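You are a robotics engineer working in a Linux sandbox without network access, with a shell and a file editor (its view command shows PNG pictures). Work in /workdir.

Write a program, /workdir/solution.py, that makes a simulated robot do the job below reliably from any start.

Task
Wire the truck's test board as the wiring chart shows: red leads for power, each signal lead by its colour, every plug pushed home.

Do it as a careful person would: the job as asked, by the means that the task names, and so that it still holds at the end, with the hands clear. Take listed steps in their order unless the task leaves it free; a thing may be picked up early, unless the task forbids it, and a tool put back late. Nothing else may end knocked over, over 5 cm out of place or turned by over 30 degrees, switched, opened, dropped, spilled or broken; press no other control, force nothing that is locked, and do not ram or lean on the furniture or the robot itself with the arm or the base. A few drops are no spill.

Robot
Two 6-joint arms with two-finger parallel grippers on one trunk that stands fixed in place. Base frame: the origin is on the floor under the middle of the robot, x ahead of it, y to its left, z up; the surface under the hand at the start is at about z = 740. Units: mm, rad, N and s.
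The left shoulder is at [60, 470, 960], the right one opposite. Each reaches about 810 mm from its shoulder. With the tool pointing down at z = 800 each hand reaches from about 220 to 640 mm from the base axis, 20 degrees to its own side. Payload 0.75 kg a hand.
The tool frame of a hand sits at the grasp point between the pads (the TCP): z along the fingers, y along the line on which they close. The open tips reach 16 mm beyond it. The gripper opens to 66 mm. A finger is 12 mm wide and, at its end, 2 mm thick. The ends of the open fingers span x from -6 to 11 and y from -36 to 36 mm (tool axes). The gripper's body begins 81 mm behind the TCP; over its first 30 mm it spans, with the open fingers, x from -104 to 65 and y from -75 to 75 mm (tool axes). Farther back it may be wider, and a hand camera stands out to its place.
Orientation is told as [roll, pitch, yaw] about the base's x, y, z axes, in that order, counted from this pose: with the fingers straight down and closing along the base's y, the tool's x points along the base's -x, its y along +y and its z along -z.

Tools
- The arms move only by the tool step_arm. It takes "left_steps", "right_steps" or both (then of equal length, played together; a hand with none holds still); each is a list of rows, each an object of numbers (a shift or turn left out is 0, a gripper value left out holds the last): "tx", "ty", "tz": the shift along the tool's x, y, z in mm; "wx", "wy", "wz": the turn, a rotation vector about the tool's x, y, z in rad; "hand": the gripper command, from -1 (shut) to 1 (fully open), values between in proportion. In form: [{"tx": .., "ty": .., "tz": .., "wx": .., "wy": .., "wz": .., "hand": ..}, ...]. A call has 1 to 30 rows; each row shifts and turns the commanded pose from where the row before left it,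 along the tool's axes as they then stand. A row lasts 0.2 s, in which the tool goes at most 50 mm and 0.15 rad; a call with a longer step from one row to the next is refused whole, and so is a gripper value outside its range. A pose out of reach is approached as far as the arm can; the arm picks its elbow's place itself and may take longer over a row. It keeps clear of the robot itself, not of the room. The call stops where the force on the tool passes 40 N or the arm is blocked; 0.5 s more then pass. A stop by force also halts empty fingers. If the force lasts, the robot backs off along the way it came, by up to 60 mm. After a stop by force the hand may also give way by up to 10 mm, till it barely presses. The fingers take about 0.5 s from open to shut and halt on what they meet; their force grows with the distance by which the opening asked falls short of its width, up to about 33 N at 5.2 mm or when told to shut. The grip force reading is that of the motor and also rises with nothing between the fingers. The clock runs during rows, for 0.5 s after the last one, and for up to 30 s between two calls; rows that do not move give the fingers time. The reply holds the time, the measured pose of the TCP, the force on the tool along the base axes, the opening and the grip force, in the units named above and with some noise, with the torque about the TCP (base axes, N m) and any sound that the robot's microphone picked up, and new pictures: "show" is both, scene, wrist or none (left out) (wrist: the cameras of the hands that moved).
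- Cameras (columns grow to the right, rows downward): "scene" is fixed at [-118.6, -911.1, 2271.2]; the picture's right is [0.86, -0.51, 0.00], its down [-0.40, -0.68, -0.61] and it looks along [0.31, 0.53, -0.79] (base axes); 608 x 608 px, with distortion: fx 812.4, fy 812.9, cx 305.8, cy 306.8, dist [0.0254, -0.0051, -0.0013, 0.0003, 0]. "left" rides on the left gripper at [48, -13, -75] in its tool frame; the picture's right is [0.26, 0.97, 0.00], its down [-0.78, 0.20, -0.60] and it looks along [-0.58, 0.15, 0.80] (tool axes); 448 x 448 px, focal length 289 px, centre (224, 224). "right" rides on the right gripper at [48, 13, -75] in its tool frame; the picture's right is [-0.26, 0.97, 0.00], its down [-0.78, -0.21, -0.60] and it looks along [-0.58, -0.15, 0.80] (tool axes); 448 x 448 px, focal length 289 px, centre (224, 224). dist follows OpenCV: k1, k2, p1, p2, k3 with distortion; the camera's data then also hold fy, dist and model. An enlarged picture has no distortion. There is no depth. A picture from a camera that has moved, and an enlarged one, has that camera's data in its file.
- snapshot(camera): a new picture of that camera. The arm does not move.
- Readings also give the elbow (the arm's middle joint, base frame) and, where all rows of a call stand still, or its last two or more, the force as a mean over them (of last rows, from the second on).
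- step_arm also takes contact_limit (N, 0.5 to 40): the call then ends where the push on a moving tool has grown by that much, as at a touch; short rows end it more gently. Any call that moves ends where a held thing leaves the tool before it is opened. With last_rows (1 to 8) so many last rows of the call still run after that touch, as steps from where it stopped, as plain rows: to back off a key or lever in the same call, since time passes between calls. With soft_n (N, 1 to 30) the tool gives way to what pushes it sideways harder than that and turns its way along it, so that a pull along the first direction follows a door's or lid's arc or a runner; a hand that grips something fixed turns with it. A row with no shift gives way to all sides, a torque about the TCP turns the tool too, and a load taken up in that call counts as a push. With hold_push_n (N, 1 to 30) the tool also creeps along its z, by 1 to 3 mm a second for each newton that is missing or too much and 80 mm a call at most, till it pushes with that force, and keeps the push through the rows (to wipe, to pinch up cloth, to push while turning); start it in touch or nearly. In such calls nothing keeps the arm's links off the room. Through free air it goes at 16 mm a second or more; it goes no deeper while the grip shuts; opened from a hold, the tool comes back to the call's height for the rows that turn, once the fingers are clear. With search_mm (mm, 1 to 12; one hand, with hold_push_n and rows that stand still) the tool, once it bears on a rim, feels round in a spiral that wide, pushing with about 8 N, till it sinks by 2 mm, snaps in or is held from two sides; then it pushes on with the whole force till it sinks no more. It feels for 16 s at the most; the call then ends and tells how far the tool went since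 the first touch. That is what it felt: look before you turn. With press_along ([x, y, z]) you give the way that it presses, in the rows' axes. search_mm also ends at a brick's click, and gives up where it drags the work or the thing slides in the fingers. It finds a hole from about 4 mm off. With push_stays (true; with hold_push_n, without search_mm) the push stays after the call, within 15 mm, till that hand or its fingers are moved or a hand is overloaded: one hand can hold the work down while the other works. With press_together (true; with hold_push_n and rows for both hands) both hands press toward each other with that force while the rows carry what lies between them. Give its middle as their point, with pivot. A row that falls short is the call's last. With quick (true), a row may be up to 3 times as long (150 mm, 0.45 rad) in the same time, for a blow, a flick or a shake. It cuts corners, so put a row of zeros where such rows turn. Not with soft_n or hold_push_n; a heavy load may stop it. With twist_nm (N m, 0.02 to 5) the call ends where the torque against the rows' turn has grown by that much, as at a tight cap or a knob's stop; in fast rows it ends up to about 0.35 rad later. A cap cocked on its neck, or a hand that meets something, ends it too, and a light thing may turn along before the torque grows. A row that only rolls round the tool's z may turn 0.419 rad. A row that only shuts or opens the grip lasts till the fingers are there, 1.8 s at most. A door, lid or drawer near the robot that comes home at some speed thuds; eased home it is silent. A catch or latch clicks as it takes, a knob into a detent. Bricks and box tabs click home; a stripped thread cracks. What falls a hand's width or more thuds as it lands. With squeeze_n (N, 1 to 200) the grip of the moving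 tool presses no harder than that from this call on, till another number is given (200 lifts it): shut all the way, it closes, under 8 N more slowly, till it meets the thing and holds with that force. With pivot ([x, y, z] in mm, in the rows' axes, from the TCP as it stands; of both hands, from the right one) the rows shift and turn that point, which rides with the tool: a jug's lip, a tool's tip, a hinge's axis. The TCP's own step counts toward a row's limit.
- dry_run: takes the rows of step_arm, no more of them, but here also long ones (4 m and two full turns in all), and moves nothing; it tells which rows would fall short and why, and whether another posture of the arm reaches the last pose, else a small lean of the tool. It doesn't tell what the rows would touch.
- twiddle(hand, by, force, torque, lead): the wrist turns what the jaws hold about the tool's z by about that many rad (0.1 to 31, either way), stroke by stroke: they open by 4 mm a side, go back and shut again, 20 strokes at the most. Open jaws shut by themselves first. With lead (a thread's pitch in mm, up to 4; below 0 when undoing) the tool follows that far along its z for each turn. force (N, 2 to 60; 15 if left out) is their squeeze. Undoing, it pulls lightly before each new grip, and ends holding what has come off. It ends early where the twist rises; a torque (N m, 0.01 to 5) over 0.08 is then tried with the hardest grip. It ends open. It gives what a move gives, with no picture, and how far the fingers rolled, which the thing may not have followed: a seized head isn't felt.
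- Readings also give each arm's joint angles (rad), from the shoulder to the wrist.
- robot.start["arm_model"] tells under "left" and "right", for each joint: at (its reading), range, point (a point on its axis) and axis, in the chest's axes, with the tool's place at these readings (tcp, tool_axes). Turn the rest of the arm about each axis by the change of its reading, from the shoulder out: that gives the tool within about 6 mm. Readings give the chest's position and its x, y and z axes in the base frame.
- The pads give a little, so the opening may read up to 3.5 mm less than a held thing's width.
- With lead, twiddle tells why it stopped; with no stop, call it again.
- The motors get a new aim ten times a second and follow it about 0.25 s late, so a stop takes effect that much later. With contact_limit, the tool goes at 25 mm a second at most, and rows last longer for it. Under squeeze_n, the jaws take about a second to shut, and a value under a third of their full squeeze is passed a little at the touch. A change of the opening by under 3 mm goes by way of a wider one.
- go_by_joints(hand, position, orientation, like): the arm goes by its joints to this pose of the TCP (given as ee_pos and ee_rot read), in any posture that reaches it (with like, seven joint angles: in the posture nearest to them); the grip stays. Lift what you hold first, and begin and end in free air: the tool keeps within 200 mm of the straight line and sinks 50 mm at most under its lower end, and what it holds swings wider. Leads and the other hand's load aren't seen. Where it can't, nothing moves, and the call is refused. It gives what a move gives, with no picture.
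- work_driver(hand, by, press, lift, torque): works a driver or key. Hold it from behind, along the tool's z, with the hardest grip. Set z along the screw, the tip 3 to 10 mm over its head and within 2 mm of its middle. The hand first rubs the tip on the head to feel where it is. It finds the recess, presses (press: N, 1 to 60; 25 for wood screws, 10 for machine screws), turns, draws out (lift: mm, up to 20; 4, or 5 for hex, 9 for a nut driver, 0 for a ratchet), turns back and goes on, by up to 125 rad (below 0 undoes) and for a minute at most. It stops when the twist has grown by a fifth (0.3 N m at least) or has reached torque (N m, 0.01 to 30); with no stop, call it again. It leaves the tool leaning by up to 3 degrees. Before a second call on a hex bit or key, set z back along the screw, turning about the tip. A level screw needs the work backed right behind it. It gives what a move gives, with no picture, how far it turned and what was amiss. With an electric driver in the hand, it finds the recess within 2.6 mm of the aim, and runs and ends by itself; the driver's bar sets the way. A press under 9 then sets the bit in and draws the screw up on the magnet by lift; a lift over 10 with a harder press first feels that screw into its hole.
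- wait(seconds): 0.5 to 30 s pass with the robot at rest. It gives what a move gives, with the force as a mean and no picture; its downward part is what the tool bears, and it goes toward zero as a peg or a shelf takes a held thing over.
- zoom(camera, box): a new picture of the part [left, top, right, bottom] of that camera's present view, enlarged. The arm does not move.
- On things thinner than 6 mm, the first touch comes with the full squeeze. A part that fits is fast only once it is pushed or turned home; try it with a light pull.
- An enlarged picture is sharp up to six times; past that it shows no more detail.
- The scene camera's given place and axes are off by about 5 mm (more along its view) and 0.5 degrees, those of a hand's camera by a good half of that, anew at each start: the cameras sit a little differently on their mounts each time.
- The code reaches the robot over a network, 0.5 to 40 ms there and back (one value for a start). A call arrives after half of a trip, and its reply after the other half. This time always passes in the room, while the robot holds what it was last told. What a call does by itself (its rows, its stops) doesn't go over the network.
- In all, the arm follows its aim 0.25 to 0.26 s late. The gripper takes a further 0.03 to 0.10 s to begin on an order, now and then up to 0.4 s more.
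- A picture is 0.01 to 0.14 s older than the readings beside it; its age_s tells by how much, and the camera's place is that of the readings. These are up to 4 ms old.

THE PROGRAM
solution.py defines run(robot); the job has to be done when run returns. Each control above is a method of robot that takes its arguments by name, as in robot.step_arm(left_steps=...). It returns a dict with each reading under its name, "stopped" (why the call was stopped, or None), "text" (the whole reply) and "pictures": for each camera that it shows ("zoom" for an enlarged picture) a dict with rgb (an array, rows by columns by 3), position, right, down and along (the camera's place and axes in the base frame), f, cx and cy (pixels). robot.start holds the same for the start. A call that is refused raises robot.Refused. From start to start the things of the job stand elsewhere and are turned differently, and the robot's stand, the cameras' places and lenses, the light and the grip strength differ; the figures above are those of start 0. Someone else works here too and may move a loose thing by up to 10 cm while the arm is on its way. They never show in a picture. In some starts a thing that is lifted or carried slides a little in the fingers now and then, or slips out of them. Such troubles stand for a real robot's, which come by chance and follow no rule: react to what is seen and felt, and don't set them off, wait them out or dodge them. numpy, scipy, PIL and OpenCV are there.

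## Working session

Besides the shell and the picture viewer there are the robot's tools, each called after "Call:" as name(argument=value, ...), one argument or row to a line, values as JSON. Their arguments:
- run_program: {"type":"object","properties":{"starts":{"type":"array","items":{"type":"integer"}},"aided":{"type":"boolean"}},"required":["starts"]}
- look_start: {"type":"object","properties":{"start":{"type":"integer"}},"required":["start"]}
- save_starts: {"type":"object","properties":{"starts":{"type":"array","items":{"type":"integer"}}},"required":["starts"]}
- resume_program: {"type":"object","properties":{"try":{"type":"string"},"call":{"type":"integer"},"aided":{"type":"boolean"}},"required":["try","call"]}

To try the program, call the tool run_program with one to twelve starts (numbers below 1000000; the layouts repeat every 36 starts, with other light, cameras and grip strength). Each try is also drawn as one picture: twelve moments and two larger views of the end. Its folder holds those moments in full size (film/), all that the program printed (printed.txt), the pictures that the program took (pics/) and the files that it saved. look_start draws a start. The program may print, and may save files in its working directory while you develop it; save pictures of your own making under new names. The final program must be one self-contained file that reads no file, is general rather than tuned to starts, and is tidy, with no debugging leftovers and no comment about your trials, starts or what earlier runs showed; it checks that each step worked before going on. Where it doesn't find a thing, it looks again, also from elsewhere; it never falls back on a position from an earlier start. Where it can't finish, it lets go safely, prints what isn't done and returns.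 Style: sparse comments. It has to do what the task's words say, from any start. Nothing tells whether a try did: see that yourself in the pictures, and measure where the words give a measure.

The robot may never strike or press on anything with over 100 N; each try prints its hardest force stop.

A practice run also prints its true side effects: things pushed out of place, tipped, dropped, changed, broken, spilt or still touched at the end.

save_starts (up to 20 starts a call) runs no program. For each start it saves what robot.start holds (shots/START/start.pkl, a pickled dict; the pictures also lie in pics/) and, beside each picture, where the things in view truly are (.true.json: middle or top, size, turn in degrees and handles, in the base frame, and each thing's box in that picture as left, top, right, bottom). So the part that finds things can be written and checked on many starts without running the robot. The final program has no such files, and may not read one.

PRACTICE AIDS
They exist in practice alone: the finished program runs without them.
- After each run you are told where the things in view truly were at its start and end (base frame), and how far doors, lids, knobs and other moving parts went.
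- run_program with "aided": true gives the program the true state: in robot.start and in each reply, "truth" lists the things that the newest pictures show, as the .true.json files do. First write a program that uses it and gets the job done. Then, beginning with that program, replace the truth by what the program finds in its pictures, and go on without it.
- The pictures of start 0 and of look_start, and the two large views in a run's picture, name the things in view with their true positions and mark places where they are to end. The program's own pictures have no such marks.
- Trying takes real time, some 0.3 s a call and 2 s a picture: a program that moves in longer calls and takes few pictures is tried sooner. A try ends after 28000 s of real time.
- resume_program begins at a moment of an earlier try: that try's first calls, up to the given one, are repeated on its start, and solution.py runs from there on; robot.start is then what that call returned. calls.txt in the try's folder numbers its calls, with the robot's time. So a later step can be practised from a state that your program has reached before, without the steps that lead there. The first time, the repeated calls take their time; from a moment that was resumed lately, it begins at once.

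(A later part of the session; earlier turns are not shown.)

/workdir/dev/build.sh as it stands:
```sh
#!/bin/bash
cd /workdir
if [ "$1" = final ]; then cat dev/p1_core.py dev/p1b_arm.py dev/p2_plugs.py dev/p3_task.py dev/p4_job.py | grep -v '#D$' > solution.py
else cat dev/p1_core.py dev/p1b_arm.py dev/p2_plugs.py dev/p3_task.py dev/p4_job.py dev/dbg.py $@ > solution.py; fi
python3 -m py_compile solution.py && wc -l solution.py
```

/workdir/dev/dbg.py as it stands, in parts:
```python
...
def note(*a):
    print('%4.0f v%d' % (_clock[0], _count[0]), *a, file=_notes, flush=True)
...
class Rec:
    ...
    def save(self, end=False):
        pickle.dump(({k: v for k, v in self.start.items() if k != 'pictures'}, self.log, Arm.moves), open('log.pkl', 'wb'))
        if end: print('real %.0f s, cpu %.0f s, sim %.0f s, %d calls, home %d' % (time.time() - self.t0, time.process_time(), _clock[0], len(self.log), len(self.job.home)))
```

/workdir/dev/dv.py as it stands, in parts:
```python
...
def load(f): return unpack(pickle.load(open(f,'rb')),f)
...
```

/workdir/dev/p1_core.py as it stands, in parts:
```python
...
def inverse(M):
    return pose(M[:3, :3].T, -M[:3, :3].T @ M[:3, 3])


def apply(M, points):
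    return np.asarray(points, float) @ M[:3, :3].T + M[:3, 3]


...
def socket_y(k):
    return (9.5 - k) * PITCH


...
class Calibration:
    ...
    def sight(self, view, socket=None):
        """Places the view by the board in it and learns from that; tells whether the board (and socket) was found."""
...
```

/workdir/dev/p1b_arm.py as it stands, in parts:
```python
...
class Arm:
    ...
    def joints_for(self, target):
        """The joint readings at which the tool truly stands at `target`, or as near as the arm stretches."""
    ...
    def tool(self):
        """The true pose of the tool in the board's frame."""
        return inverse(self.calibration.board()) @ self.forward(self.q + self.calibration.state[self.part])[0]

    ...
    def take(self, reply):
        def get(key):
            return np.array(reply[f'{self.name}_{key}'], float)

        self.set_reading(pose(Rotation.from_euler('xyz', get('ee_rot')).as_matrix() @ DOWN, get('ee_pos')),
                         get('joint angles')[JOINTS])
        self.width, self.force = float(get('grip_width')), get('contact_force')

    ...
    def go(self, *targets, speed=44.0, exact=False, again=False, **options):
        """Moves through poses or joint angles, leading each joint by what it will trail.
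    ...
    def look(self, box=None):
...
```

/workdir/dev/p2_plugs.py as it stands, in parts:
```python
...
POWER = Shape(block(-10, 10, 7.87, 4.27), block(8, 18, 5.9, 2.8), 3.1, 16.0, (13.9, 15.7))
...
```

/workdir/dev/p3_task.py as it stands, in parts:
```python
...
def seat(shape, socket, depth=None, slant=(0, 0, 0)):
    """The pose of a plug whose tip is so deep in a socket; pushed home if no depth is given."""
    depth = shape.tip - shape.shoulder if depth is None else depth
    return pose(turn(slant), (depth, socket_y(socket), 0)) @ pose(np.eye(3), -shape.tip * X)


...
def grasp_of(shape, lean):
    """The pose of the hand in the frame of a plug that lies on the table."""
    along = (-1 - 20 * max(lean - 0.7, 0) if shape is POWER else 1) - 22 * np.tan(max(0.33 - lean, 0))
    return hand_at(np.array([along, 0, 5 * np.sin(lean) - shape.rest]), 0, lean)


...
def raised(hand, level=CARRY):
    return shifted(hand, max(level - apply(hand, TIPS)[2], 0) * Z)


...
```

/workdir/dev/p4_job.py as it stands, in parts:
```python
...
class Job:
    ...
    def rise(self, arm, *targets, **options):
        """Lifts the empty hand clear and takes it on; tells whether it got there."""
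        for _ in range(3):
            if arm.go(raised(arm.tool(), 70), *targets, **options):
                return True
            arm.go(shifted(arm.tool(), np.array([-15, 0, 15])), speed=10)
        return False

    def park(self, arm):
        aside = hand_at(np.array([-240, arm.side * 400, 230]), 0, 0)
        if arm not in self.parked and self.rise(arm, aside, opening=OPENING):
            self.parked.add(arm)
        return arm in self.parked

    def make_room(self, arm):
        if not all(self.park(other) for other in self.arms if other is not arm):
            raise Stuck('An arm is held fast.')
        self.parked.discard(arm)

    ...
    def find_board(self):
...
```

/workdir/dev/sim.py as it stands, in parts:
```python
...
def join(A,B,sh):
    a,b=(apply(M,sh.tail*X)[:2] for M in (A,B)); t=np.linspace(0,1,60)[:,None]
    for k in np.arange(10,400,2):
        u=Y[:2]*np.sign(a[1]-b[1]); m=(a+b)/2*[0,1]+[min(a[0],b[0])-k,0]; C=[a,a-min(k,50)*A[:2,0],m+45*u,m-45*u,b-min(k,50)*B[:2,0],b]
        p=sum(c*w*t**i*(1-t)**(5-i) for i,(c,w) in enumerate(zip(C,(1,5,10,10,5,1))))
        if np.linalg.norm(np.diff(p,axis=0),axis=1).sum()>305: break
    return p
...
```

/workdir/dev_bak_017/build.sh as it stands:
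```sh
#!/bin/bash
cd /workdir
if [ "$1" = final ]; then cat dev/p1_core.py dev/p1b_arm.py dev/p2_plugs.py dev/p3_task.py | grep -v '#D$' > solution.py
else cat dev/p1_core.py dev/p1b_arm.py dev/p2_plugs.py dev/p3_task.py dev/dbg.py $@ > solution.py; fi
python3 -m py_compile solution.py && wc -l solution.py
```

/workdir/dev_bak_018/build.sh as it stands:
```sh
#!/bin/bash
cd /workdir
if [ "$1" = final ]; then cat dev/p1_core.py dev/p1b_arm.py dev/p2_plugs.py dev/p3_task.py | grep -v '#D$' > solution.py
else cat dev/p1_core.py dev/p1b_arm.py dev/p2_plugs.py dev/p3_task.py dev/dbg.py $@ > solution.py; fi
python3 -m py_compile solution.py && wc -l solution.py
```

View /workdir/out/m.png

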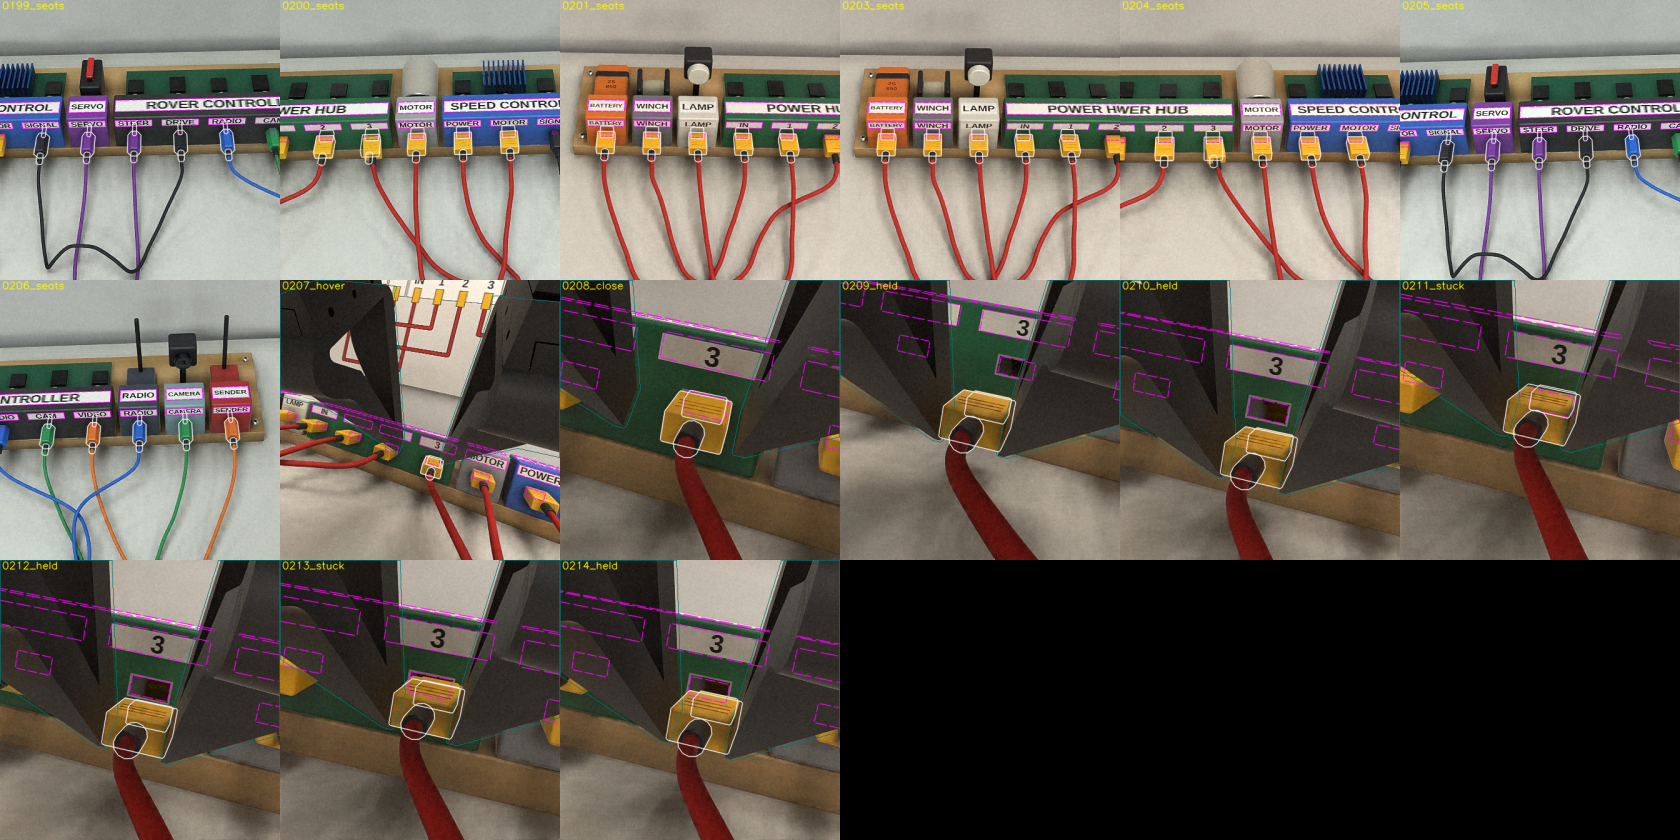

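```bash
cd /workdir; cat dev/n.py; cat > dev/s1.py <<'E'
import sys,re,pickle,numpy as np
np.set_printoptions(precision=2,suppress=True,linewidth=200)
for run in sys.argv[1:]:
    run=run.replace(':','_start'); print(run)
    start,log,moves=pickle.load(open(f'/workdir/runs/{run}/log.pkl','rb'))
    clocks=np.array([l[2].get('clock',np.nan) for l in log])
    cur=None
    def flush():
        if cur and cur['pre']:
            i=np.nanargmin(abs(clocks-cur['t']))
            q=np.array(log[i][2][cur['arm']+'_joint angles'])[[0,1,3,4,5,6]]
            print(cur['head'],q,' '.join(cur['pre'][:12]))
    for line in open(f'/workdir/runs/{run}/notes.txt'):
        w=line.split()
        if len(w)>3 and w[2]=='PLAN':
            flush(); cur=None
            m=re.search(r'PLAN (\w+) (\d+) .*cost (\S+) (left|right) lean (\d+) (.*)',line)
            if m: cur=dict(head='%4s %s%-2s %s %s c%s'%(w[0],m[1][:3],m[2],m[4][0],m[5],m[3]),arm=m[4],pre=[])
        elif cur and w[2]=='pre':
            v=[float(x) for x in re.search(r'\[(.*?)\]',line)[1].split()]; cur['pre'].append('%.1f'%np.hypot(v[1],v[2])); cur.setdefault('t',float(w[0]))
        elif cur and w[2]=='try': cur['pre'].append('|')
        elif cur and w[2]=='HOME': cur['pre'].append('H')
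    flush()
E
python3 dev/s1.py 020:13 020:1
```

```text
"""compact notes: n.py RUN[:start] [from_time [to_time]] [full]"""
import sys,glob,re
n,_,s=sys.argv[1].partition(':'); full='full' in sys.argv; a=[x for x in sys.argv[2:] if x!='full']
t0=float(a[0]) if a else 0; t1=float(a[1]) if len(a)>1 else 1e9
for d in sorted(glob.glob('/workdir/runs/%03d_start%s'%(int(n),s or '*'))):
    print('==',d.split('/')[-1])
    L=[l.rstrip() for l in open(d+'/notes.txt') if re.match(r' *\d+ v\d',l) and t0<=float(l.split()[0])<=t1]
    sq=lambda l: re.sub(r'\[ +','[',re.sub(r' +',' ',l.strip())).replace('. ',' ').replace('.]',']')
    if full:
        for l in L: print(sq(l)[:260])
        continue
    i=0; out=[]
    while i<len(L):
        l=L[i]
        if ' PLAN ' in l:
            j=i+1
            while j<len(L) and not re.search(r' (PLAN|survey|leads|EMPTY) ',L[j]): j+=1
            body=L[i+1:j]; odd=[b for b in body if re.search('BAD|GONE|DROP|STOP|HEARD|ODD|NOHOLE',b) and 'contact_limit' not in b and 'has grown' not in b]
            tries=sum(' try ' in b for b in body); home=any('HOME' in b for b in body); w=sq(l).split()
            if 'shift' in l: p='%s %s S:%s%s'%(w[0],w[1],w[4][:3],'*' if w[4]==w[8] and w[10]=='1' else '')+('' if any('laid' in b for b in body) else ' --')
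            else: p='%s %s %s%s'%(w[0],w[1],w[3][:3],w[4])+('' if home and tries==1 else ' %s%d'%('ok' if home else '--',tries))
            out.append(p+''.join(' !'+' '.join(sq(b).split()[2:])[:28] for b in odd)); i=j
        else:
            if re.search('EMPTY|CREPT|STOP|HEARD',l): out.append(sq(l)[:60])
            i+=1
    print(' | '.join(out))
020_start13
  60 yel6  l 50 c0.0 [ 0.94  1.06  0.97 -1.05  0.81  1.47] 0.5 1.6 0.8 0.2 | H
 134 yel8  r 35 c7.0 [ 0.82  1.02  0.95 -0.59  0.79  1.18] 0.6 0.4 | 0.4 | H
 220 yel5  l 35 c0.0 [ 0.83  0.97  1.06 -0.73  0.77  1.15] 0.9 1.7 0.8 1.9 | H
 260 yel1  l 30 c0.4 [ 0.56  0.68  1.6  -0.74  0.49  1.02] 1.3 1.2 0.7 | H
 297 yel7  r 50 c0.3 [ 0.91  1.09  0.91 -0.89  0.76  1.48] 0.3 | H
 364 yel9  r 30 c0.0 [ 0.76  0.92  1.15 -0.58  0.7   1.2 ] 0.4 | H
 396 yel3  l 30 c0.0 [ 0.69  0.84  1.26 -0.58  0.74  0.93] 1.4 0.8 2.1 2.0 | H
 438 yel0  l 25 c0.0 [ 0.46  0.67  1.59 -0.48  0.57  0.7 ] 0.9 0.3 | H
 550 gre18 r 15 c0.0 [-0.02  0.59  1.72  0.07  0.52 -0.03] 0.2 | H
 584 gre15 r 20 c2.7 [ 0.28  0.59  1.74 -0.19  0.43  0.5 ] 0.7 0.3 | H
 617 ora16 r 5 c2.1 [0.17 0.64 1.59 0.01 0.71 0.2 ] 1.8 1.0 0.2 | H
 653 ora19 r 20 c0.0 [-0.12  0.56  1.83  0.21  0.34 -0.25] 2.0 1.3 0.7 | H
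 764 blu14 r 25 c0.4 [ 0.38  0.6   1.77 -0.45  0.35  0.83] 2.2 1.0 0.3 | H
 800 blu17 r 20 c2.4 [ 0.08  0.56  1.81 -0.    0.38  0.13] 2.1 0.9 0.1 | H
 836 pur12 r 10 c1.6 [ 0.5   0.77  1.36 -0.1   0.78  0.6 ] 1.8 0.8 0.8 3.3 | 1.3 0.5 | H
 888 pur11 r 30 c0.0 [ 0.64  0.75  1.49 -0.61  0.54  1.17] 1.2 0.1 | H
 994 yel4  l 25 c0.1 [ 0.73  0.93  1.08 -0.46  0.84  0.87] 0.6 4.6 3.9 1.0 | H
1034 yel2  l 30 c0.0 [ 0.62  0.73  1.51 -0.7   0.53  1.02] 0.9 0.4 | H
1168 bla10 r 30 c0.0 [ 0.69  0.83  1.32 -0.52  0.62  1.11] 1.2 0.8 0.7 | H
1205 bla13 r 20 c0.5 [ 0.45  0.67  1.57 -0.21  0.58  0.65] 1.3 0.9 0.4 | H
1262 yel6  l 50 c2.2 [ 0.93  1.08  0.92 -0.96  0.83  1.37] 0.7 3.8 0.9 2.7 | 1.0 4.3 3.5 3.0 | 0.9 0.6
1458 yel8  r 40 c0.6 [ 0.82  1.02  0.97 -0.61  0.78  1.24] 1.5 1.3 0.4 | H
1714 yel6  l 45 c2.5 [ 0.92  1.03  1.03 -0.98  0.75  1.41] 11.6 1.6 1.5 2.6 | 0.0 | 1.8 0.9 1.8 1.5 |
1845 yel6  l 50 c1.6 [ 0.94  1.05  1.   -1.12  0.79  1.52] 2.8 1.5 3.2 4.1
1887 yel6  l 45 c2.1 [ 0.91  1.06  0.95 -0.93  0.79  1.36] 1.2 1.0 1.9 0.6 | 0.5 0.8 2.8 3.9 | 0.2 |
2034 yel7  r 50 c0.0 [ 0.9   1.09  0.9  -0.84  0.75  1.43] 1.5 1.7 0.8 2.2 | 1.7 1.2 0.8 2.0 | 2.6 1.6
2180 yel9  r 30 c0.0 [ 0.74  0.95  1.07 -0.43  0.79  1.06] 2.1 2.3 2.4 0.9 | H
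2220 yel7  r 45 c0.9 [ 0.87  1.06  0.92 -0.71  0.7   1.31] 0.6 0.6 0.4 | 0.3 | 2.5 1.8 1.6 0.8 | 1.8
2471 yel7  r 45 c13.1 [ 0.9   1.1   0.9  -0.88  0.75  1.48] 0.4 | 2.4 3.4 4.0 1.7 | 0.7 0.9 0.5 | 0.7
2558 yel7  r 40 c13.2 [ 0.89  1.1   0.87 -0.76  0.76  1.36] 2.6 1.6 4.4 3.2 | 0.6 0.3 | 0.1 | 1.0 1.1
020_start1
  23 yel3  l 25 c0.0 [ 0.59  0.62  1.68 -0.38  0.53  0.92] 1.9 1.2 0.6 | H
  61 yel0  l 15 c0.0 [ 0.3   0.52  1.83 -0.09  0.52  0.37] 1.7 0.6 | H
  95 bla10 r 25 c0.8 [ 0.81  0.86  1.23 -0.45  0.81  1.13] 0.9 0.8 1.1 2.5 | H
 137 bla13 r 25 c0.2 [ 0.6   0.64  1.67 -0.48  0.55  1.03] 0.4 | H
 169 yel6  l 35 c0.2 [ 0.84  0.81  1.39 -0.74  0.63  1.37] 1.5 0.8 0.8 0.5 | H
 247 yel2  l 20 c0.0 [ 0.49  0.59  1.71 -0.24  0.57  0.7 ] 0.3 | H
 278 yel4  l 20 c0.4 [ 0.64  0.7   1.51 -0.28  0.66  0.85] 0.8 0.4 | H
 615 gre18 r 15 c0.2 [ 0.11  0.48  1.93 -0.04  0.44  0.19] 1.0 1.0 0.4 | H
 652 gre15 r 15 c0.6 [ 0.41  0.57  1.76 -0.16  0.58  0.57] 1.7 0.6 | H
 952 ora16 r 15 c1.2 [ 0.32  0.53  1.85 -0.16  0.5   0.49] 0.6 0.1 | H
1006 ora19 r 15 c2.0 [0.   0.48 1.94 0.04 0.46 0.02] 1.8 0.7 0.4 | H
1069 yel7  l 30 c0.0 [ 0.87  0.93  1.11 -0.49  0.81  1.15] 0.9 1.0 1.0 0.8 | H
1150 yel9  r 25 c1.6 [ 0.85  0.98  0.96 -0.4   0.94  1.09] 1.5 0.3 | H
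1241 blu14 r 5 c2.7 [ 0.46  0.68  1.51 -0.02  0.88  0.5 ] 0.5 0.6 0.4 | H
1278 blu17 r 5 c1.7 [ 0.21  0.55  1.78 -0.    0.68  0.24] 1.5 0.8 0.1 | H
1411 yel1  l 15 c2.6 [ 0.39  0.53  1.82 -0.2   0.47  0.57] 0.4 | H
1441 yel5  l 30 c0.0 [ 0.75  0.72  1.53 -0.55  0.56  1.15] 0.5 0.4 | H
1576 yel8  l 45 c2.3 [ 1.03  1.07  1.06 -1.17  0.88  1.75] 1.7 0.5 | 2.2 0.4 | 0.6 0.2 | 3.5 0.7 1.2
1785 pur12 r 15 c1.7 [ 0.65  0.73  1.45 -0.24  0.76  0.85] 0.9 0.4 | H
1824 pur11 r 30 c0.0 [ 0.77  0.75  1.47 -0.62  0.66  1.29] 0.3 | H
1915 yel3  l 20 c0.5 [ 0.54  0.67  1.53 -0.1   0.72  0.61] 0.1 | H
2006 yel3  l 20 c0.2 [ 0.56  0.64  1.61 -0.23  0.61  0.74] 0.7 0.4 | H
2129 yel0  l 15 c0.0 [ 0.34  0.48  2.06 -1.1   0.16  1.41] 3.4 0.9 0.4 | H
2378 yel5  l 5 c2.8 [ 0.71  0.75  1.39 -0.25  0.73  0.92] 0.8 0.3 | H
```

```bash
cd /workdir; cat > dev/s2.py <<'E'
import sys,pickle,numpy as np
np.set_printoptions(precision=1,suppress=True,linewidth=200,sign=' ',floatmode='fixed')
run=sys.argv[1].replace(':','_start'); t0,t1=float(sys.argv[2]),float(sys.argv[3])
start,log,moves=pickle.load(open(f'/workdir/runs/{run}/log.pkl','rb'))
J=[0,1,3,4,5,6]
mq=np.array([m[4] for m in moves]); last=0
for name,kw,r,dt in log:
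    if name=='step_arm' and t0<=r['clock']<=t1:
        arm='left' if 'left_steps' in kw else 'right'; q=np.array(r[arm+'_joint angles'])[J]
        d=np.abs(mq-q).max(1); d[:last]=9; k=np.flatnonzero(d<0.004)
        if len(k):
            k=k[np.argmin(d[k[:3]])] ; last=k+1; ex,before,want,aim,qq,way,tr=moves[k]
            print('%.0f'%r['clock'],len(kw[arm+'_steps']),'err',1e3*(qq-want),'lag',1e3*(aim-qq),'way',way.astype(int),'F',np.array(r[arm+'_contact_force']))
        else: print('%.0f'%r['clock'],len(kw[arm+'_steps']),'-')
E
python3 dev/s2.py 020:13 1276 1325; python3 dev/s2.py 020:13 1008 1025
```

```text
1277 7 err [ 0.7 -3.1 11.2 -5.9 -4.5  7.7] lag [ -5.5 -17.0 -29.6   0.7   2.2 -14.1] way [-1  1 -1 -1 -1  1] F [-2.2  2.0  0.6]
1279 8 err [ 0.4  2.9  1.7 -1.0 -2.9  5.5] lag [ -5.2 -23.0 -20.1   3.1  11.0 -15.6] way [-1  1 -1  1  1 -1] F [-1.9  3.3  0.8]
1282 11 err [ 2.1  3.2 -4.5 -2.9  4.0 -0.7] lag [ -7.2 -25.6 -15.3   5.9   6.5 -13.9] way [-1  1 -1  1  1 -1] F [-2.3  3.6  0.8]
1284 11 err [-1.5  1.9  5.6  2.1 -3.9 -3.7] lag [ -5.8 -27.5 -20.9   3.8  10.4 -10.2] way [-1  1 -1  1  1 -1] F [-2.8  2.3  1.1]
1287 11 err [ 3.0 -0.7  0.9 -6.7  6.7  8.4] lag [ -8.8 -26.8 -21.8  10.5   3.8 -18.5] way [-1  1 -1  1  1 -1] F [-2.7  3.1  1.0]
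1290 11 err [-0.8 -0.5 -7.2  6.3 -0.5 -7.5] lag [ -8.0 -26.3 -14.5   4.2   4.3 -11.1] way [-1  1 -1  1  1 -1] F [-3.0  4.4  1.2]
1291 2 -
1292 2 -
1293 2 -
1294 2 -
1294 1 -
1296 4 err [-2.5 10.5  0.8 -4.9 -2.5  2.9] lag [ -2.1 -60.3  -3.9   3.3  -1.7 -12.5] way [ 1 -1  1 -1 -1  1] F [ 3.1 -5.0 -1.9]
1298 7 err [-0.2 -5.3  6.8  2.7 -4.7  1.9] lag [ -7.2 -20.8 -24.8   3.0  10.9 -15.4] way [-1  1 -1  1  1 -1] F [-1.9  4.7  1.3]
1300 11 err [ 0.5  3.8 -4.4 -0.2  4.0 -2.5] lag [ -7.8 -26.9 -17.5   4.3   4.9 -12.0] way [-1  1 -1  1  1 -1] F [-3.0  3.7  1.0]
1303 11 err [ -0.4  -0.2  15.9 -14.0  -9.6  15.3] lag [ -7.4 -26.7 -33.4  18.3  14.5 -27.3] way [-1  1 -1  1  1 -1] F [-1.8  2.5 -0.2]
1306 11 err [ 0.7 -3.4 -6.0  9.1  5.2 -8.6] lag [ -8.1 -23.3 -27.4   9.2   9.3 -18.7] way [-1  1 -1  1  1 -1] F [-2.5  3.5  1.4]
1308 11 err [ 1.3 -2.2 -3.4 -1.3  3.6  1.6] lag [ -9.5 -21.1 -24.1  10.5   5.7 -20.2] way [-1  1 -1  1  1 -1] F [-3.7  3.8  1.2]
1309 2 -
1310 2 -
1311 2 -
1312 2 -
1313 1 -
1314 4 err [ -2.3  13.4 -11.3   9.0   2.4 -12.8] lag [ -3.2 -60.5   1.5  -6.3  -4.5  -2.8] way [ 1 -1  1 -1 -1  1] F [ 2.4 -5.6 -1.9]
1316 7 err [ 0.4 -1.0 -6.8  8.2  5.3 -9.2] lag [ -8.8 -22.4 -17.9   1.9   3.0 -10.3] way [-1  1 -1  1  1 -1] F [-1.6  2.8  0.5]
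1319 11 err [ 0.1 -4.3  4.0  4.8  0.5  0.3] lag [ -8.6 -18.6 -25.3   1.1   5.1 -15.1] way [-1  1 -1  1  1 -1] F [-2.9  3.1  0.6]
1322 11 err [ 1.3  0.6  1.5 -6.8 -2.0  4.8] lag [-10.0 -19.2 -26.7   7.9   7.1 -19.9] way [-1  1 -1  1  1 -1] F [-4.6  4.1  2.0]
1323 2 -
1324 2 -
1324 2 -
1009 8 err [ -1.8  -0.2  11.7   4.8 -11.1  -2.2] lag [ -6.4  -5.5 -26.7   1.4  15.6  -7.6] way [-1  1 -1  1  1 -1] F [-2.7  2.1  0.2]
1012 11 err [ 0.3  1.5 -4.5  9.5  8.6 -1.1] lag [ -6.9  -7.0 -18.1  -7.3   5.2  -6.8] way [-1  1 -1  1  1 -1] F [-2.6  3.2 -0.2]
1015 11 err [ -0.2  -0.1  17.1 -11.6 -16.2   6.3] lag [ -6.7  -6.9 -35.2   4.3  21.4 -13.1] way [-1  1 -1  1  1 -1] F [-2.7  2.0 -0.4]
1018 11 err [  2.6   0.8 -12.2  -0.6   9.2  -0.1] lag [ -9.3  -7.7 -23.0   4.9  12.2 -13.0] way [-1  1 -1  1  1 -1] F [-2.9  3.1  0.8]
1020 11 err [-1.8 -2.5  2.2  1.5 -2.1 -2.1] lag [ -7.6  -5.3 -25.2   3.4  14.3 -10.9] way [-1  1 -1  1  1 -1] F [-3.2  2.4  0.6]
1021 2 -
1022 2 -
1023 2 -
1024 2 -
```

```bash
cd /workdir; for s in 13 1; do grep -A8 "PLAN shift" runs/020_start$s/notes.txt | grep "PLAN shift\|cable\| down\|pinched\|BAD\|laid\|STOP" | sed 's/  */ /g; s/\[ /[/g' | awk '/PLAN/{printf "\n%s %s %s %s %s|",$1,$5,$6,$7,$(NF-6)$(NF-5)} / down /{$1="";$2="";printf "%s",$0} /STOP/{printf " S%s",$8} /pinched|BAD/{printf " => %s",$NF}' | head -24; done
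```

```text
23 yellow [-149.3 58.7] 1('right',| S9  down [-4.1 -2.1 -0.6] [-0.8 -0.6 -0.1] => 2.7
104 yellow [-62.7 90.3] 1('left',| S7  down [-2.8 1. 0.7] [-3. 3.3 0.2] => 2.4
184 yellow [-137.1 196.8] 1('left',| S10  down [-0.7 -0.5 -0.9] [1.2 -0.8 4.9] => 2.4 Sout
333 yellow [-163.5 51.2] 1('right',| S8  down [-0.5 -1.9 1.2] [3.7 3.5 4.3] => 2.4
473 purple [-165.7 -402.5] 1('right',| S10  down [-0.3 1.5 -0.6] [-0.1 3. 11.4] => 0.9
511 black [-147.5 -193.1] 1('right',| S8  down [0.2 -3.6 1.3] [0.5 0.1 -0.6] => 1.2
690 blue [-47.4 -31.4] 1('right',| S7  down [-1.4 0.6 4. ] [-1.3 -0.7 -0.6] => 0.0
712 blue [-44.5 -32.1] 1('right',| S10  down [2. 0.8 2.6] [-1.1 -2.9 0.3] => 0.0
733 purple [-194.4 -100.9] 1('right',| S9  down [0.1 -0.9 0.3] [1.1 1.4 7.7] => 0.7
925 black [-229.3 172.3] 1('right',| S8  down [-1.4 0.8 2.9] [1. 1.8 -0.6] => 0.0
952 yellow [-221.7 -14.8] 1('right',| S10  down [0.4 1.2 1.1] [0.5 -1.1 0.1] => 2.4 Sout
1068 black [-206.9 128. 1('right',|  down [-2.8 -0.8 5.5] [0.2 3.1 1.6] => 0.0
1098 black [-226.8 166.5] 1('right',| S9  down [3.5 1.6 3.4] [-1.4 -2.4 -0.7] => 0.0
1128 black [-214.8 126.2] 1('right',| S6  down [1. 3.4 8.5] [-2. -2.4 0.7] => 0.5
1402 yellow [-111.5 160.5] 1('right',| S10  down [-0.4 -1.6 -0.6] [2.9 2.5 2.8] => 1.9
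1495 yellow [-123.2 107.3] 1('right',| S8  down [-0.2 0.8 3.3] [-2.8 -3.7 0.7] => 2.4
1547 yellow [-109.2 45.8] 2('right',| S10  down [0.7 -2.5 0.3] [-1. 0.1 0. ] => 0.9
1602 yellow [-129.2 124.1] 1('right',| S10  down [0.6 -1.8 0. ] [1.7 2.1 0.2] => 1.5
1632 yellow [-180.3 100.4] 1('right',| S8  down [-0.4 0.4 0.6] [0.3 0.1 -0.5] => 1.9
2002 yellow [-215.4 194.4] 1('left',|  down [0.9 -0.1 -4.9] [-0.8 0.3 0.3] => 2.0 Sout
2335 yellow [-178.8 137. 1('right',| S6  down [-1. -3.8 0.1] [-0.1 0.9 -0.2] => 2.0
2364 yellow [-158. 62.9] 1('right',| S8  down [0.5 -2.6 1.3] [-1.8 -1.5 0.9] => 2.0
2391 yellow [-163. 69.5] 1('right',| S8  down [-2. -2. 1.] [-0.4 0.4 -0.2] => 1.5

212 yellow [-117.3 161.4] 1('left',| S8  down [-2.7 1.2 -0. ] [2.6 -2.1 4.3] => 2.1
313 yellow [-157.2 44.7] 2('right',| S8  down [-0.2 -1.5 1.6] [0.8 1.9 0.5] => 2.7 Sout
347 blue [-45. 2.2] 3('right',| S7  down [0.2 -3.2 -0.8] [1.9 2. -1.8] => 0.9 Sout
383 yellow [-43.2 230.1] 2('left',| S4  down [-0. 1.4 5.5] [-2.4 2.2 0.6] => 0.0
415 yellow [-66.3 18.1] 1('left',| S7  down [-2.4 -0.4 1.1] [-2.2 1.3 0.6] => 1.7
478 yellow [-171.1 56.6] 1('left',| S10  down [0.2 -0.3 -0.2] [3.7 -2.7 4.2] => 1.9
555 yellow [-157. 63.8] 1('left',| S9  down [1.8 -1.3 4.1] [-0.6 0.9 0.6] => 1.7
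686 yellow [-150.3 52.6] 1('left',| S7  down [-0.1 3.1 2.2] [-1.9 1.5 0.4] => 2.3
715 yellow [-153.5 53.4] 1('left',| S11  down [-0.7 -0.9 -0.6] [1.5 -0.8 2.2] => 2.1
761 yellow [-182.4 90.8] 1('left',| S10  down [0.5 2.1 -0.6] [-1. 1.8 -1.2] => 1.7
790 yellow [-149.4 53.5] 1('left',| S7  down [-2. -0.3 0.6] [0.7 0.1 -0.3] => 1.9
1040 yellow [-120.5 47.3] 1('right',| S8  down [2.3 -0.6 3.4] [-0.1 0.6 0. ] => 3.0
1116 yellow [-162.2 31.9] 1('left',| S9  down [-0.7 3.7 -0.1] [0. -0.8 1.4] => 2.5
1215 yellow [-118.5 51.2] 1('left',| S6  down [1.6 2.5 5.2] [-2.1 2.3 2.5] => 0.0
1318 yellow [-116. 49.6] 1('right',| S8  down [-0.3 -1.3 1.3] [-2.2 -3.6 1.8] => 2.9
1346 yellow [-124.1 54.5] 1('left',| S10  down [-3.5 -0.6 -0.2] [-1. 1.7 -0.3] => 2.5
1383 yellow [-192.7 94.6] 1('left',| S10  down [1.6 0.1 -0.9] [1.4 -1.4 -0.2] => 1.1
1500 yellow [-39.3 357.4] 1('left',| S9  down [-3.4 -1.6 1.4] [-0.6 -0.2 1. ] => 0.0
1521 yellow [-49.1 359.4] 1('left',|
1533 yellow [-48.1 358.8] 1('left',|
1543 yellow [-48.1 358.8] 1('left',|
1553 yellow [-48.2 360.8] 1('left',|
1564 yellow [-48.1 359.4] 1('left',|
```

```bash
cd /workdir; cp -r dev dev_bak_020; cat > dev/e8.py <<'E'

def run(robot):
    cv2.setNumThreads(1)
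    robot = Rec(robot); job = Job(robot); robot.job = job
    job.find_board()
    for arm, socket, lean in ((job.arms[0], 6, 0.87), (job.arms[0], 4, 0.44)):
        job.make_room(arm)
        g = grasp_of(POWER, lean)
        hand = lambda d: seat(POWER, socket, d - 6) @ g
        tip = lambda: apply(arm.tool() @ inverse(g), POWER.tip * X) - socket_y(socket) * Y + 6 * X
        job.rise(arm, raised(hand(-30)), hand(-22), opening=16)
        for _ in range(2):
            arm.go(hand(-17), hand(-12), speed=12, exact=True)
        job.calibration.sight(arm.look())
        near, inside = (arm.joints_for(hand(d)) for d in (-4, 2))
        note('POSE', socket, near, (inside - near) * 1e3)
        for name, back, up, rest in (('A', -8, 0.008, 0), ('B', -8, 0.008, 3), ('C', -14, 0.02, 0), ('D', -8, 0.0, 0)):
            run_up = near - np.where(inside > near, up, -up)
            rec = []
            play = arm.play
            arm.play = lambda aims, **kw: (rec.append(np.array(aims)), play(aims, **kw))[1]
            for _ in range(2):
                arm.go(hand(back), run_up, near, hand(-2.5), speed=6, exact=True)
            arm.play = play
            for k in range(6):
                arm.play(rec[-1], rest=rest)
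                t = tip(); lag = arm.aim - arm.q
                if k == 5:
                    arm.take(robot.wait(seconds=1.5))
                note(name, len(rec[-1]), t, 'lag', lag * 1e3, tip() if k == 5 else '')
        # small corrections from rest
        for k in range(3):
            arm.go(hand(-12), speed=12)
            arm.go(hand(-8), near - np.where(inside > near, 0.008, -0.008), near, speed=6, exact=True)
            out = [tip()]
            for d in (-3.5, -3, -2.5, -2):
                q = arm.joints_for(hand(d))
                arm.play([arm.aim + (q - arm.q)])
                out.append(tip())
            note('E', *out)
    for arm in job.arms: job.park(arm)
    robot.save(True)
E
dev/build.sh dev/e8.py
```

```text
1873 solution.py
```

Call:
run_program(
  starts=[13],
)

```text
start 13: the program ran to its end; ended at 270 s after 126 calls; force stops 0; side effects: none; picture: runs/021_start13/film.png
truly, at the start (base frame, mm): red power lead middle [405.0, 267.0, 743.0]; power plug middle [489.0, 312.0, 744.0], turned -75.0 degrees; power plug middle [500.0, 271.0, 744.0], turned -75.0 degrees; red power lead middle [472.0, 150.0, 743.0]; power plug middle [539.0, 123.0, 744.0], turned -91.0 degrees; power plug middle [539.0, 81.0, 744.0], turned -91.0 degrees; red power lead middle [370.0, 87.0, 743.0]; power plug middle [454.0, 131.0, 744.0], turned -75.0 degrees; power plug middle [465.0, 91.0, 744.0], turned -75.0 degrees; red power lead middle [399.0, 11.0, 743.0]; power plug middle [490.0, 38.0, 744.0], turned -86.0 degrees; power plug middle [493.0, -4.0, 744.0], turned -86.0 degrees; red power lead middle [365.0, -86.0, 743.0]; power plug middle [452.0, -49.0, 744.0], turned -80.0 degrees; power plug middle [460.0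, -90.0, 744.0], turned -80.0 degrees; black signal lead middle [366.0, -335.0, 743.0]
truly, at the end (base frame, mm): red power lead middle [405.0, 267.0, 743.0]; power plug middle [489.0, 312.0, 744.0], turned -75.0 degrees; power plug middle [500.0, 271.0, 744.0], turned -75.0 degrees; red power lead middle [472.0, 150.0, 743.0]; power plug middle [539.0, 123.0, 744.0], turned -91.0 degrees; power plug middle [539.0, 81.0, 744.0], turned -91.0 degrees; red power lead middle [370.0, 87.0, 743.0]; power plug middle [454.0, 131.0, 744.0], turned -75.0 degrees; power plug middle [465.0, 91.0, 744.0], turned -75.0 degrees; red power lead middle [399.0, 11.0, 743.0]; power plug middle [490.0, 38.0, 744.0], turned -86.0 degrees; power plug middle [493.0, -4.0, 744.0], turned -86.0 degrees; black signal lead middle [366.0, -335.0, 743.0]; black signal plug middle [459.0, -300.0, 745.0], turned -82.0 degrees; black signal plug middle [465.0, -342.0, 745.0], turned -82.0 degrees; purple signal lead middle [344.0, -506.0, 742.0]
real 402 s, cpu 4 s, sim 270 s, 126 calls, home 0
```

```bash
cd /workdir; grep -v sight runs/021_start13/notes.txt | sed 's/  */ /g' | cut -c1-150
```

```text
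 16 v0 POSE 6 [ 0.9 1. 1.1 -1.1 0.8 1.6] [ -8.4 14.8 -31. 14.7 1.6 -25.8]
 25 v0 A 11 [-3.3 -1.6 0.1] lag [ -4.3 5.4 1. -11. 0.8 11.2] 
 28 v0 A 11 [-2.7 -1.5 -0.6] lag [ -2.6 3.9 1.6 -10.5 5.1 7.7] 
 30 v0 A 11 [-1.7 -1.5 0.9] lag [-2.2 4. 4.6 -8. 2.7 9.4] 
 33 v0 A 11 [-2.8 -3. 1. ] lag [-5.4 3.2 5.8 -6.9 1.6 4.8] 
 36 v0 A 11 [-2.5 -3.1 0.3] lag [ -3.6 3.3 5.6 -11.6 6.1 8.5] 
 40 v0 A 11 [-2.1 -2.2 0.6] lag [-3.7 2.8 4.7 -4.2 3.5 -3.3] [-1.9 -2. 0.5]
 49 v0 B 11 [-3.1 -0.9 -2.7] lag [-3.7 0.2 -0.4 -4.2 8.2 -2. ] 
 52 v0 B 11 [-1.7 -1.3 0.3] lag [-4. -0. 7.7 -3.6 1.3 2.8] 
 56 v0 B 11 [-2.4 -1.9 -0.5] lag [-4.1 0.1 6.6 -8.2 4.5 8.5] 
 59 v0 B 11 [-1. -2.1 0.5] lag [ -2.1 -0.6 11.8 -11.5 5.5 13.6] 
 62 v0 B 11 [-1.4 -1.8 0.1] lag [ -2.4 -0.4 10.8 -13.3 4. 15.8] 
 68 v0 B 11 [-2.5 -1.7 -1.5] lag [ -3.2 -0.1 5.4 -11. 7.1 10. ] [-2.2 -1.8 -1.1]
 78 v0 C 15 [-1.1 -2.4 1.9] lag [ -3.6 0.6 14.3 -12.5 5.1 12.5] 
 82 v0 C 15 [-1.2 -2. 1.6] lag [ -4.1 -0.4 15. -12. 2.4 12.9] 
 85 v0 C 15 [-1.5 -2.4 1.8] lag [ -4.7 0.2 14.4 -11.5 2.8 12.8] 
 89 v0 C 15 [-0.8 -2.1 1.1] lag [-2.3 0.5 11.3 -9.3 9.7 11. ] 
 92 v0 C 15 [-0.9 -3.4 1.5] lag [ -3.5 -1.6 17.1 -12.9 8.3 14.5] 
 98 v0 C 15 [-0.4 -3.4 1.3] lag [ -2.9 -3.2 19.9 -14.2 8.2 16.5] [-0.2 -3.4 1.2]
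 106 v0 D 10 [-2. -2.7 0.2] lag [ -6.5 -8.3 27.3 -17.6 -2. 16.8] 
 108 v0 D 10 [-1.7 -1. -1.8] lag [ -4.1 -8.1 19.9 -11.9 3.2 14.2] 
 110 v0 D 10 [-2.2 -2.6 -0.3] lag [ -6.4 -9.3 29.4 -22.3 -3.5 24.5] 
 113 v0 D 10 [-2.1 0.1 -2.9] lag [ -3.6 -8.3 18.2 -14.9 1.1 19.1] 
 116 v0 D 10 [-1.3 -2.8 0.2] lag [ -4.9 -8.3 27.4 -17.7 1.7 21.1] 
 120 v0 D 10 [-1.9 -3.3 -0.1] lag [ -6.2 -8.6 26.9 -16.9 1.7 17.2] [-1.7 -3.4 0.1]
 126 v0 E [-2.3 -2.8 2.5] [-1.7 -1.5 3.2] [-1.9 0.1 1. ] [-3.6 0.3 -1. ] [-3.1 0.5 -1. ]
 133 v0 E [-3.7 -1.4 0.1] [-2.5 -0. 0.1] [-2.5 0. 0. ] [-2.5 0.1 -0.1] [-2.5 0.1 -0.2]
 139 v0 E [-3.5 -1.9 1.9] [-2.1 0.8 1.1] [-2.6 0.9 -1.7] [-3.6 1.1 -2.9] [-3.6 1. -3. ]
 146 v0 POSE 4 [ 0.7 0.9 1.1 -0.5 0.8 0.9] [ -7. 17.5 -35.2 8.6 14.1 -16.9]
 154 v0 A 11 [-2.5 -0.7 -0.8] lag [ -7.9 -5.3 19.9 -11.6 0. 7.1] 
 157 v0 A 11 [-2.5 -0.9 0.1] lag [ -8.2 -5.4 23.8 -13.6 -5.2 11.5] 
 159 v0 A 11 [-2.2 -0.9 -0.2] lag [ -6.9 -5.6 23.2 -17.2 -2.1 11.4] 
 162 v0 A 11 [-2.2 -0.8 -0.4] lag [ -7.9 -6.1 22.6 -11.6 -1.9 8.6] 
 165 v0 A 11 [-2.4 -0.2 -1. ] lag [ -7.6 -7.2 23.1 -11.4 -4.2 9.7] 
 169 v0 A 11 [-2.1 -1. -0.4] lag [ -6.7 -5.9 22.9 -17. -0.9 15.7] [-1.9 -1. -0.4]
 178 v0 B 11 [-2.8 0. -1.9] lag [ -7.5 -11.2 24.3 -13.9 -6.1 12.4] 
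 182 v0 B 11 [-2.9 -0.3 -2.3] lag [-8.5 -9.4 17.3 -8.3 3. 7.3] 
 185 v0 B 11 [-3.2 -0.8 -1.9] lag [ -9.2 -9.9 20.3 -10.6 -1.3 11.1] 
 188 v0 B 11 [-4.2 -0.1 -3.2] lag [-9.9 -9.6 15.7 -8.4 -0.5 7.7] 
 192 v0 B 11 [-2.2 -1. 0.5] lag [ -7.5 -6. 20.5 -13.9 0.5 16.7] 
 197 v0 B 11 [-2.9 -1.4 -0.1] lag [ -9.2 -5.4 16.8 -11.1 3.8 9.4] [-2.6 -1.4 0. ]
 207 v0 C 14 [-2.5 -0.9 2.5] lag [-9.6 1. 13.1 -7.8 5. 9.3] 
 210 v0 C 14 [-3.4 -0.6 2.6] lag [-10.9 1.8 12.4 -5.7 0.3 6.8] 
 214 v0 C 14 [-3. -0.8 3.5] lag [ -8.6 4.1 11.7 -13.6 3.5 16.7] 
 217 v0 C 14 [-3.6 -1.4 3.1] lag [-10.6 2.5 13.5 -12.1 0.7 10.5] 
 220 v0 C 14 [-3.2 -0.4 3.1] lag [ -9.7 2.2 14.4 -10.4 -2.2 7.8] 
 226 v0 C 14 [-3.7 -1. 3.1] lag [-10.2 5.2 7.6 -10. 6. 7.2] [-3.4 -0.9 3.1]
 233 v0 D 10 [-2.3 -1.1 2. ] lag [ -9.8 0.8 17.3 -11.9 0.2 17.5] 
 236 v0 D 10 [-2.7 -0.8 2.3] lag [-11. 0.7 18.5 -9.6 -4.6 11.8] 
 238 v0 D 10 [-2.9 -0.9 1.2] lag [-11.2 1.1 13.2 -7.2 2.6 8.3] 
 241 v0 D 10 [-2.2 -1.1 2.7] lag [-10.9 0.9 19.1 -8.4 -3.3 13. ] 
 243 v0 D 10 [-2.2 -1.5 1.7] lag [-10.2 -0.1 17.4 -11.4 2.2 14.7] 
 248 v0 D 10 [-2.9 -1.9 2.8] lag [-12. 0.8 20.3 -11.6 -4.7 13.8] [-2.7 -1.9 2.8]
 254 v0 E [-3.6 -1. 2.8] [-3.3 -0. -0.3] [-3.2 -0. -0.4] [-3.1 -0. -0.3] [-1.6 -0.8 0.3]
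 260 v0 E [-3.9 -0.7 0.9] [-3.5 0.1 0.7] [-3.4 0.2 0.6] [-1.5 -0.3 0.5] [0.3 0.6 1.3]
 267 v0 E [-3.7 -0.4 1.4] [-3.2 0.1 1.1] [-3.5 0.4 -0.7] [-2.7 -0.1 -0.7] [-1.2 -0.2 0.2]
```

```bash
cd /workdir; python3 dev/n.py 020:13 1887 2000 full | grep -v "sight\| seat \| pre \|leads" | cut -c1-130 | head -60; python3 dev/dv.py 020:13 307-322
```

```text
== 020_start13
1887 v306 survey 102 2
1887 v307 goal yellow 6 -10.8 [] trouble 10.1
1887 v307 PLAN yellow 6 [-100 128] 0 deg cost 2.1 left lean 45 [-0.7 -0 -1.4]
1891 v308 hover [-100.4 128.2 -28.5] [-0 0.1 2.4]
1894 v309 close 0.89 [-101.9 128 -27.9] [0.2 -0.2 2.7]
1895 v309 down [-0.3 -2.4 1.1] [-3.7 4.2 3 ]
1897 v310 held 0.89 [1.6 0.1 17.7] [0.2 0.1 -0.7] [0.9 -1.1 1.8] 15.0
1901 v311 held 0.89 [1.7 0.1 17.5] [0.1 0 -0.2] [-0.5 -0 0.2] 15.0
1901 v311 front [-14.2 -8.6 -5 ] crowd 0.0
1914 v311 try 0 [-0.6 -4.5 2.1] [-5.7 5.6 1.7]
1915 v311 push 3 [-0.6 -4.6 2.1] [-7.1 4.4 -0.1]
1918 v313 held 0.88 [1.5 0.1 17.9] [-0.2 0 0.4] [0.1 -0.2 -0.4] 15.0
1918 v313 front [-10.9 -4.8 -1.2] crowd 0.0
1930 v313 try 0 [-0.4 -2 0.6] [-6.8 7.4 4.2]
1931 v313 push 3 [-0.2 -2 0.5] [-11 4.7 3.4]
1932 v313 push 6 [0.4 -1.3 0.6] [-9.9 2 0.1]
1933 v313 push 9 [0.8 -1.1 0.6] [-15.1 7.5 1.2]
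1937 v315 held 0.89 [2 0.1 17.1] [0.5 -0 -0.8] [0 0.9 -0.6] 15.0
1937 v315 front [-13.2 -4.9 -1.5] crowd 0.0
1941 v315 try 0 [-1.2 -2.3 0.7] [-9.4 8.2 3.7]
1942 v315 push 3 [-1.1 -2.2 0.7] [-13.4 9.5 3.6]
1943 v315 push 6 [-0.7 -2 0.7] [-14.9 9.6 2 ]
1944 v315 push 9 [-0.2 -1.8 0.8] [-20.1 6.1 1.7]
1948 v317 held 0.84 [1.9 0.1 17.5] [-0.1 0 0.4] [-0.3 1 -0.2] 15.0
1948 v317 front [-10.5 -4.2 -2.4] crowd 0.0
1960 v317 try 0 [-0.7 -1.9 1.3] [-4.9 5.9 2.4]
1961 v317 push 3 [-0.5 -1.9 1.2] [-8.9 5.1 2.9]
1962 v317 push 6 [0 -1.7 1.1] [-15.1 8.5 3.2]
1963 v317 push 9 [1.5 -0.8 1.1] [-10.2 1.9 -0.1]
1967 v319 held 0.87 [2.1 0.2 17.6] [0.2 0.1 0.1] [-0.1 1.3 -0.2] 15.0
1967 v319 front [-11.5 -4.1 -2.9] crowd 0.0
1973 v319 try 0 [-1.3 -3.7 -1.3] [-7.7 7.1 4.1]
1974 v319 push 3 [-1.5 -4.2 -1.4] [-8.4 1.8 0.4]
1975 v319 push 6 [-1.4 -4.4 -1.3] [-11.5 2.2 -0.3]
1976 v319 push 9 [-1.4 -4.7 -1.2] [-18.1 5.3 2.1]
1980 v321 held 0.87 [2 0.2 17.6] [-0.1 0.1 0.1] [-0.3 -0.4 -0.1] 15.0
1980 v321 front [-12.9 -0.4 -10.9] crowd 0.0
1990 v321 try 0 [-0.5 -2 1.6] [-3.8 4.8 0.7]
1991 v321 push 3 [-0.3 -1.9 1.6] [-5.9 1.2 -1.1]
1992 v321 push 6 [0.6 -1 1.1] [-7.5 0.3 -2 ]
1993 v321 push 9 [2.4 -0.6 1.1] [-9.1 0.1 -3.6]
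1994 v321 push 12 [4.4 -0.6 1.1] [-12.4 1.6 -3.1]
1994 v321 push 15 [6.8 -0.4 1.8] [-18.2 3.4 -4.1] snap
1995 v321 firm [7.2 -0.7 1.7] [-20.5 8.4 0.9] [0.7 -0.6 -0.5] bias [0 -0.5 0.8]
1999 v322 HOME 6
```

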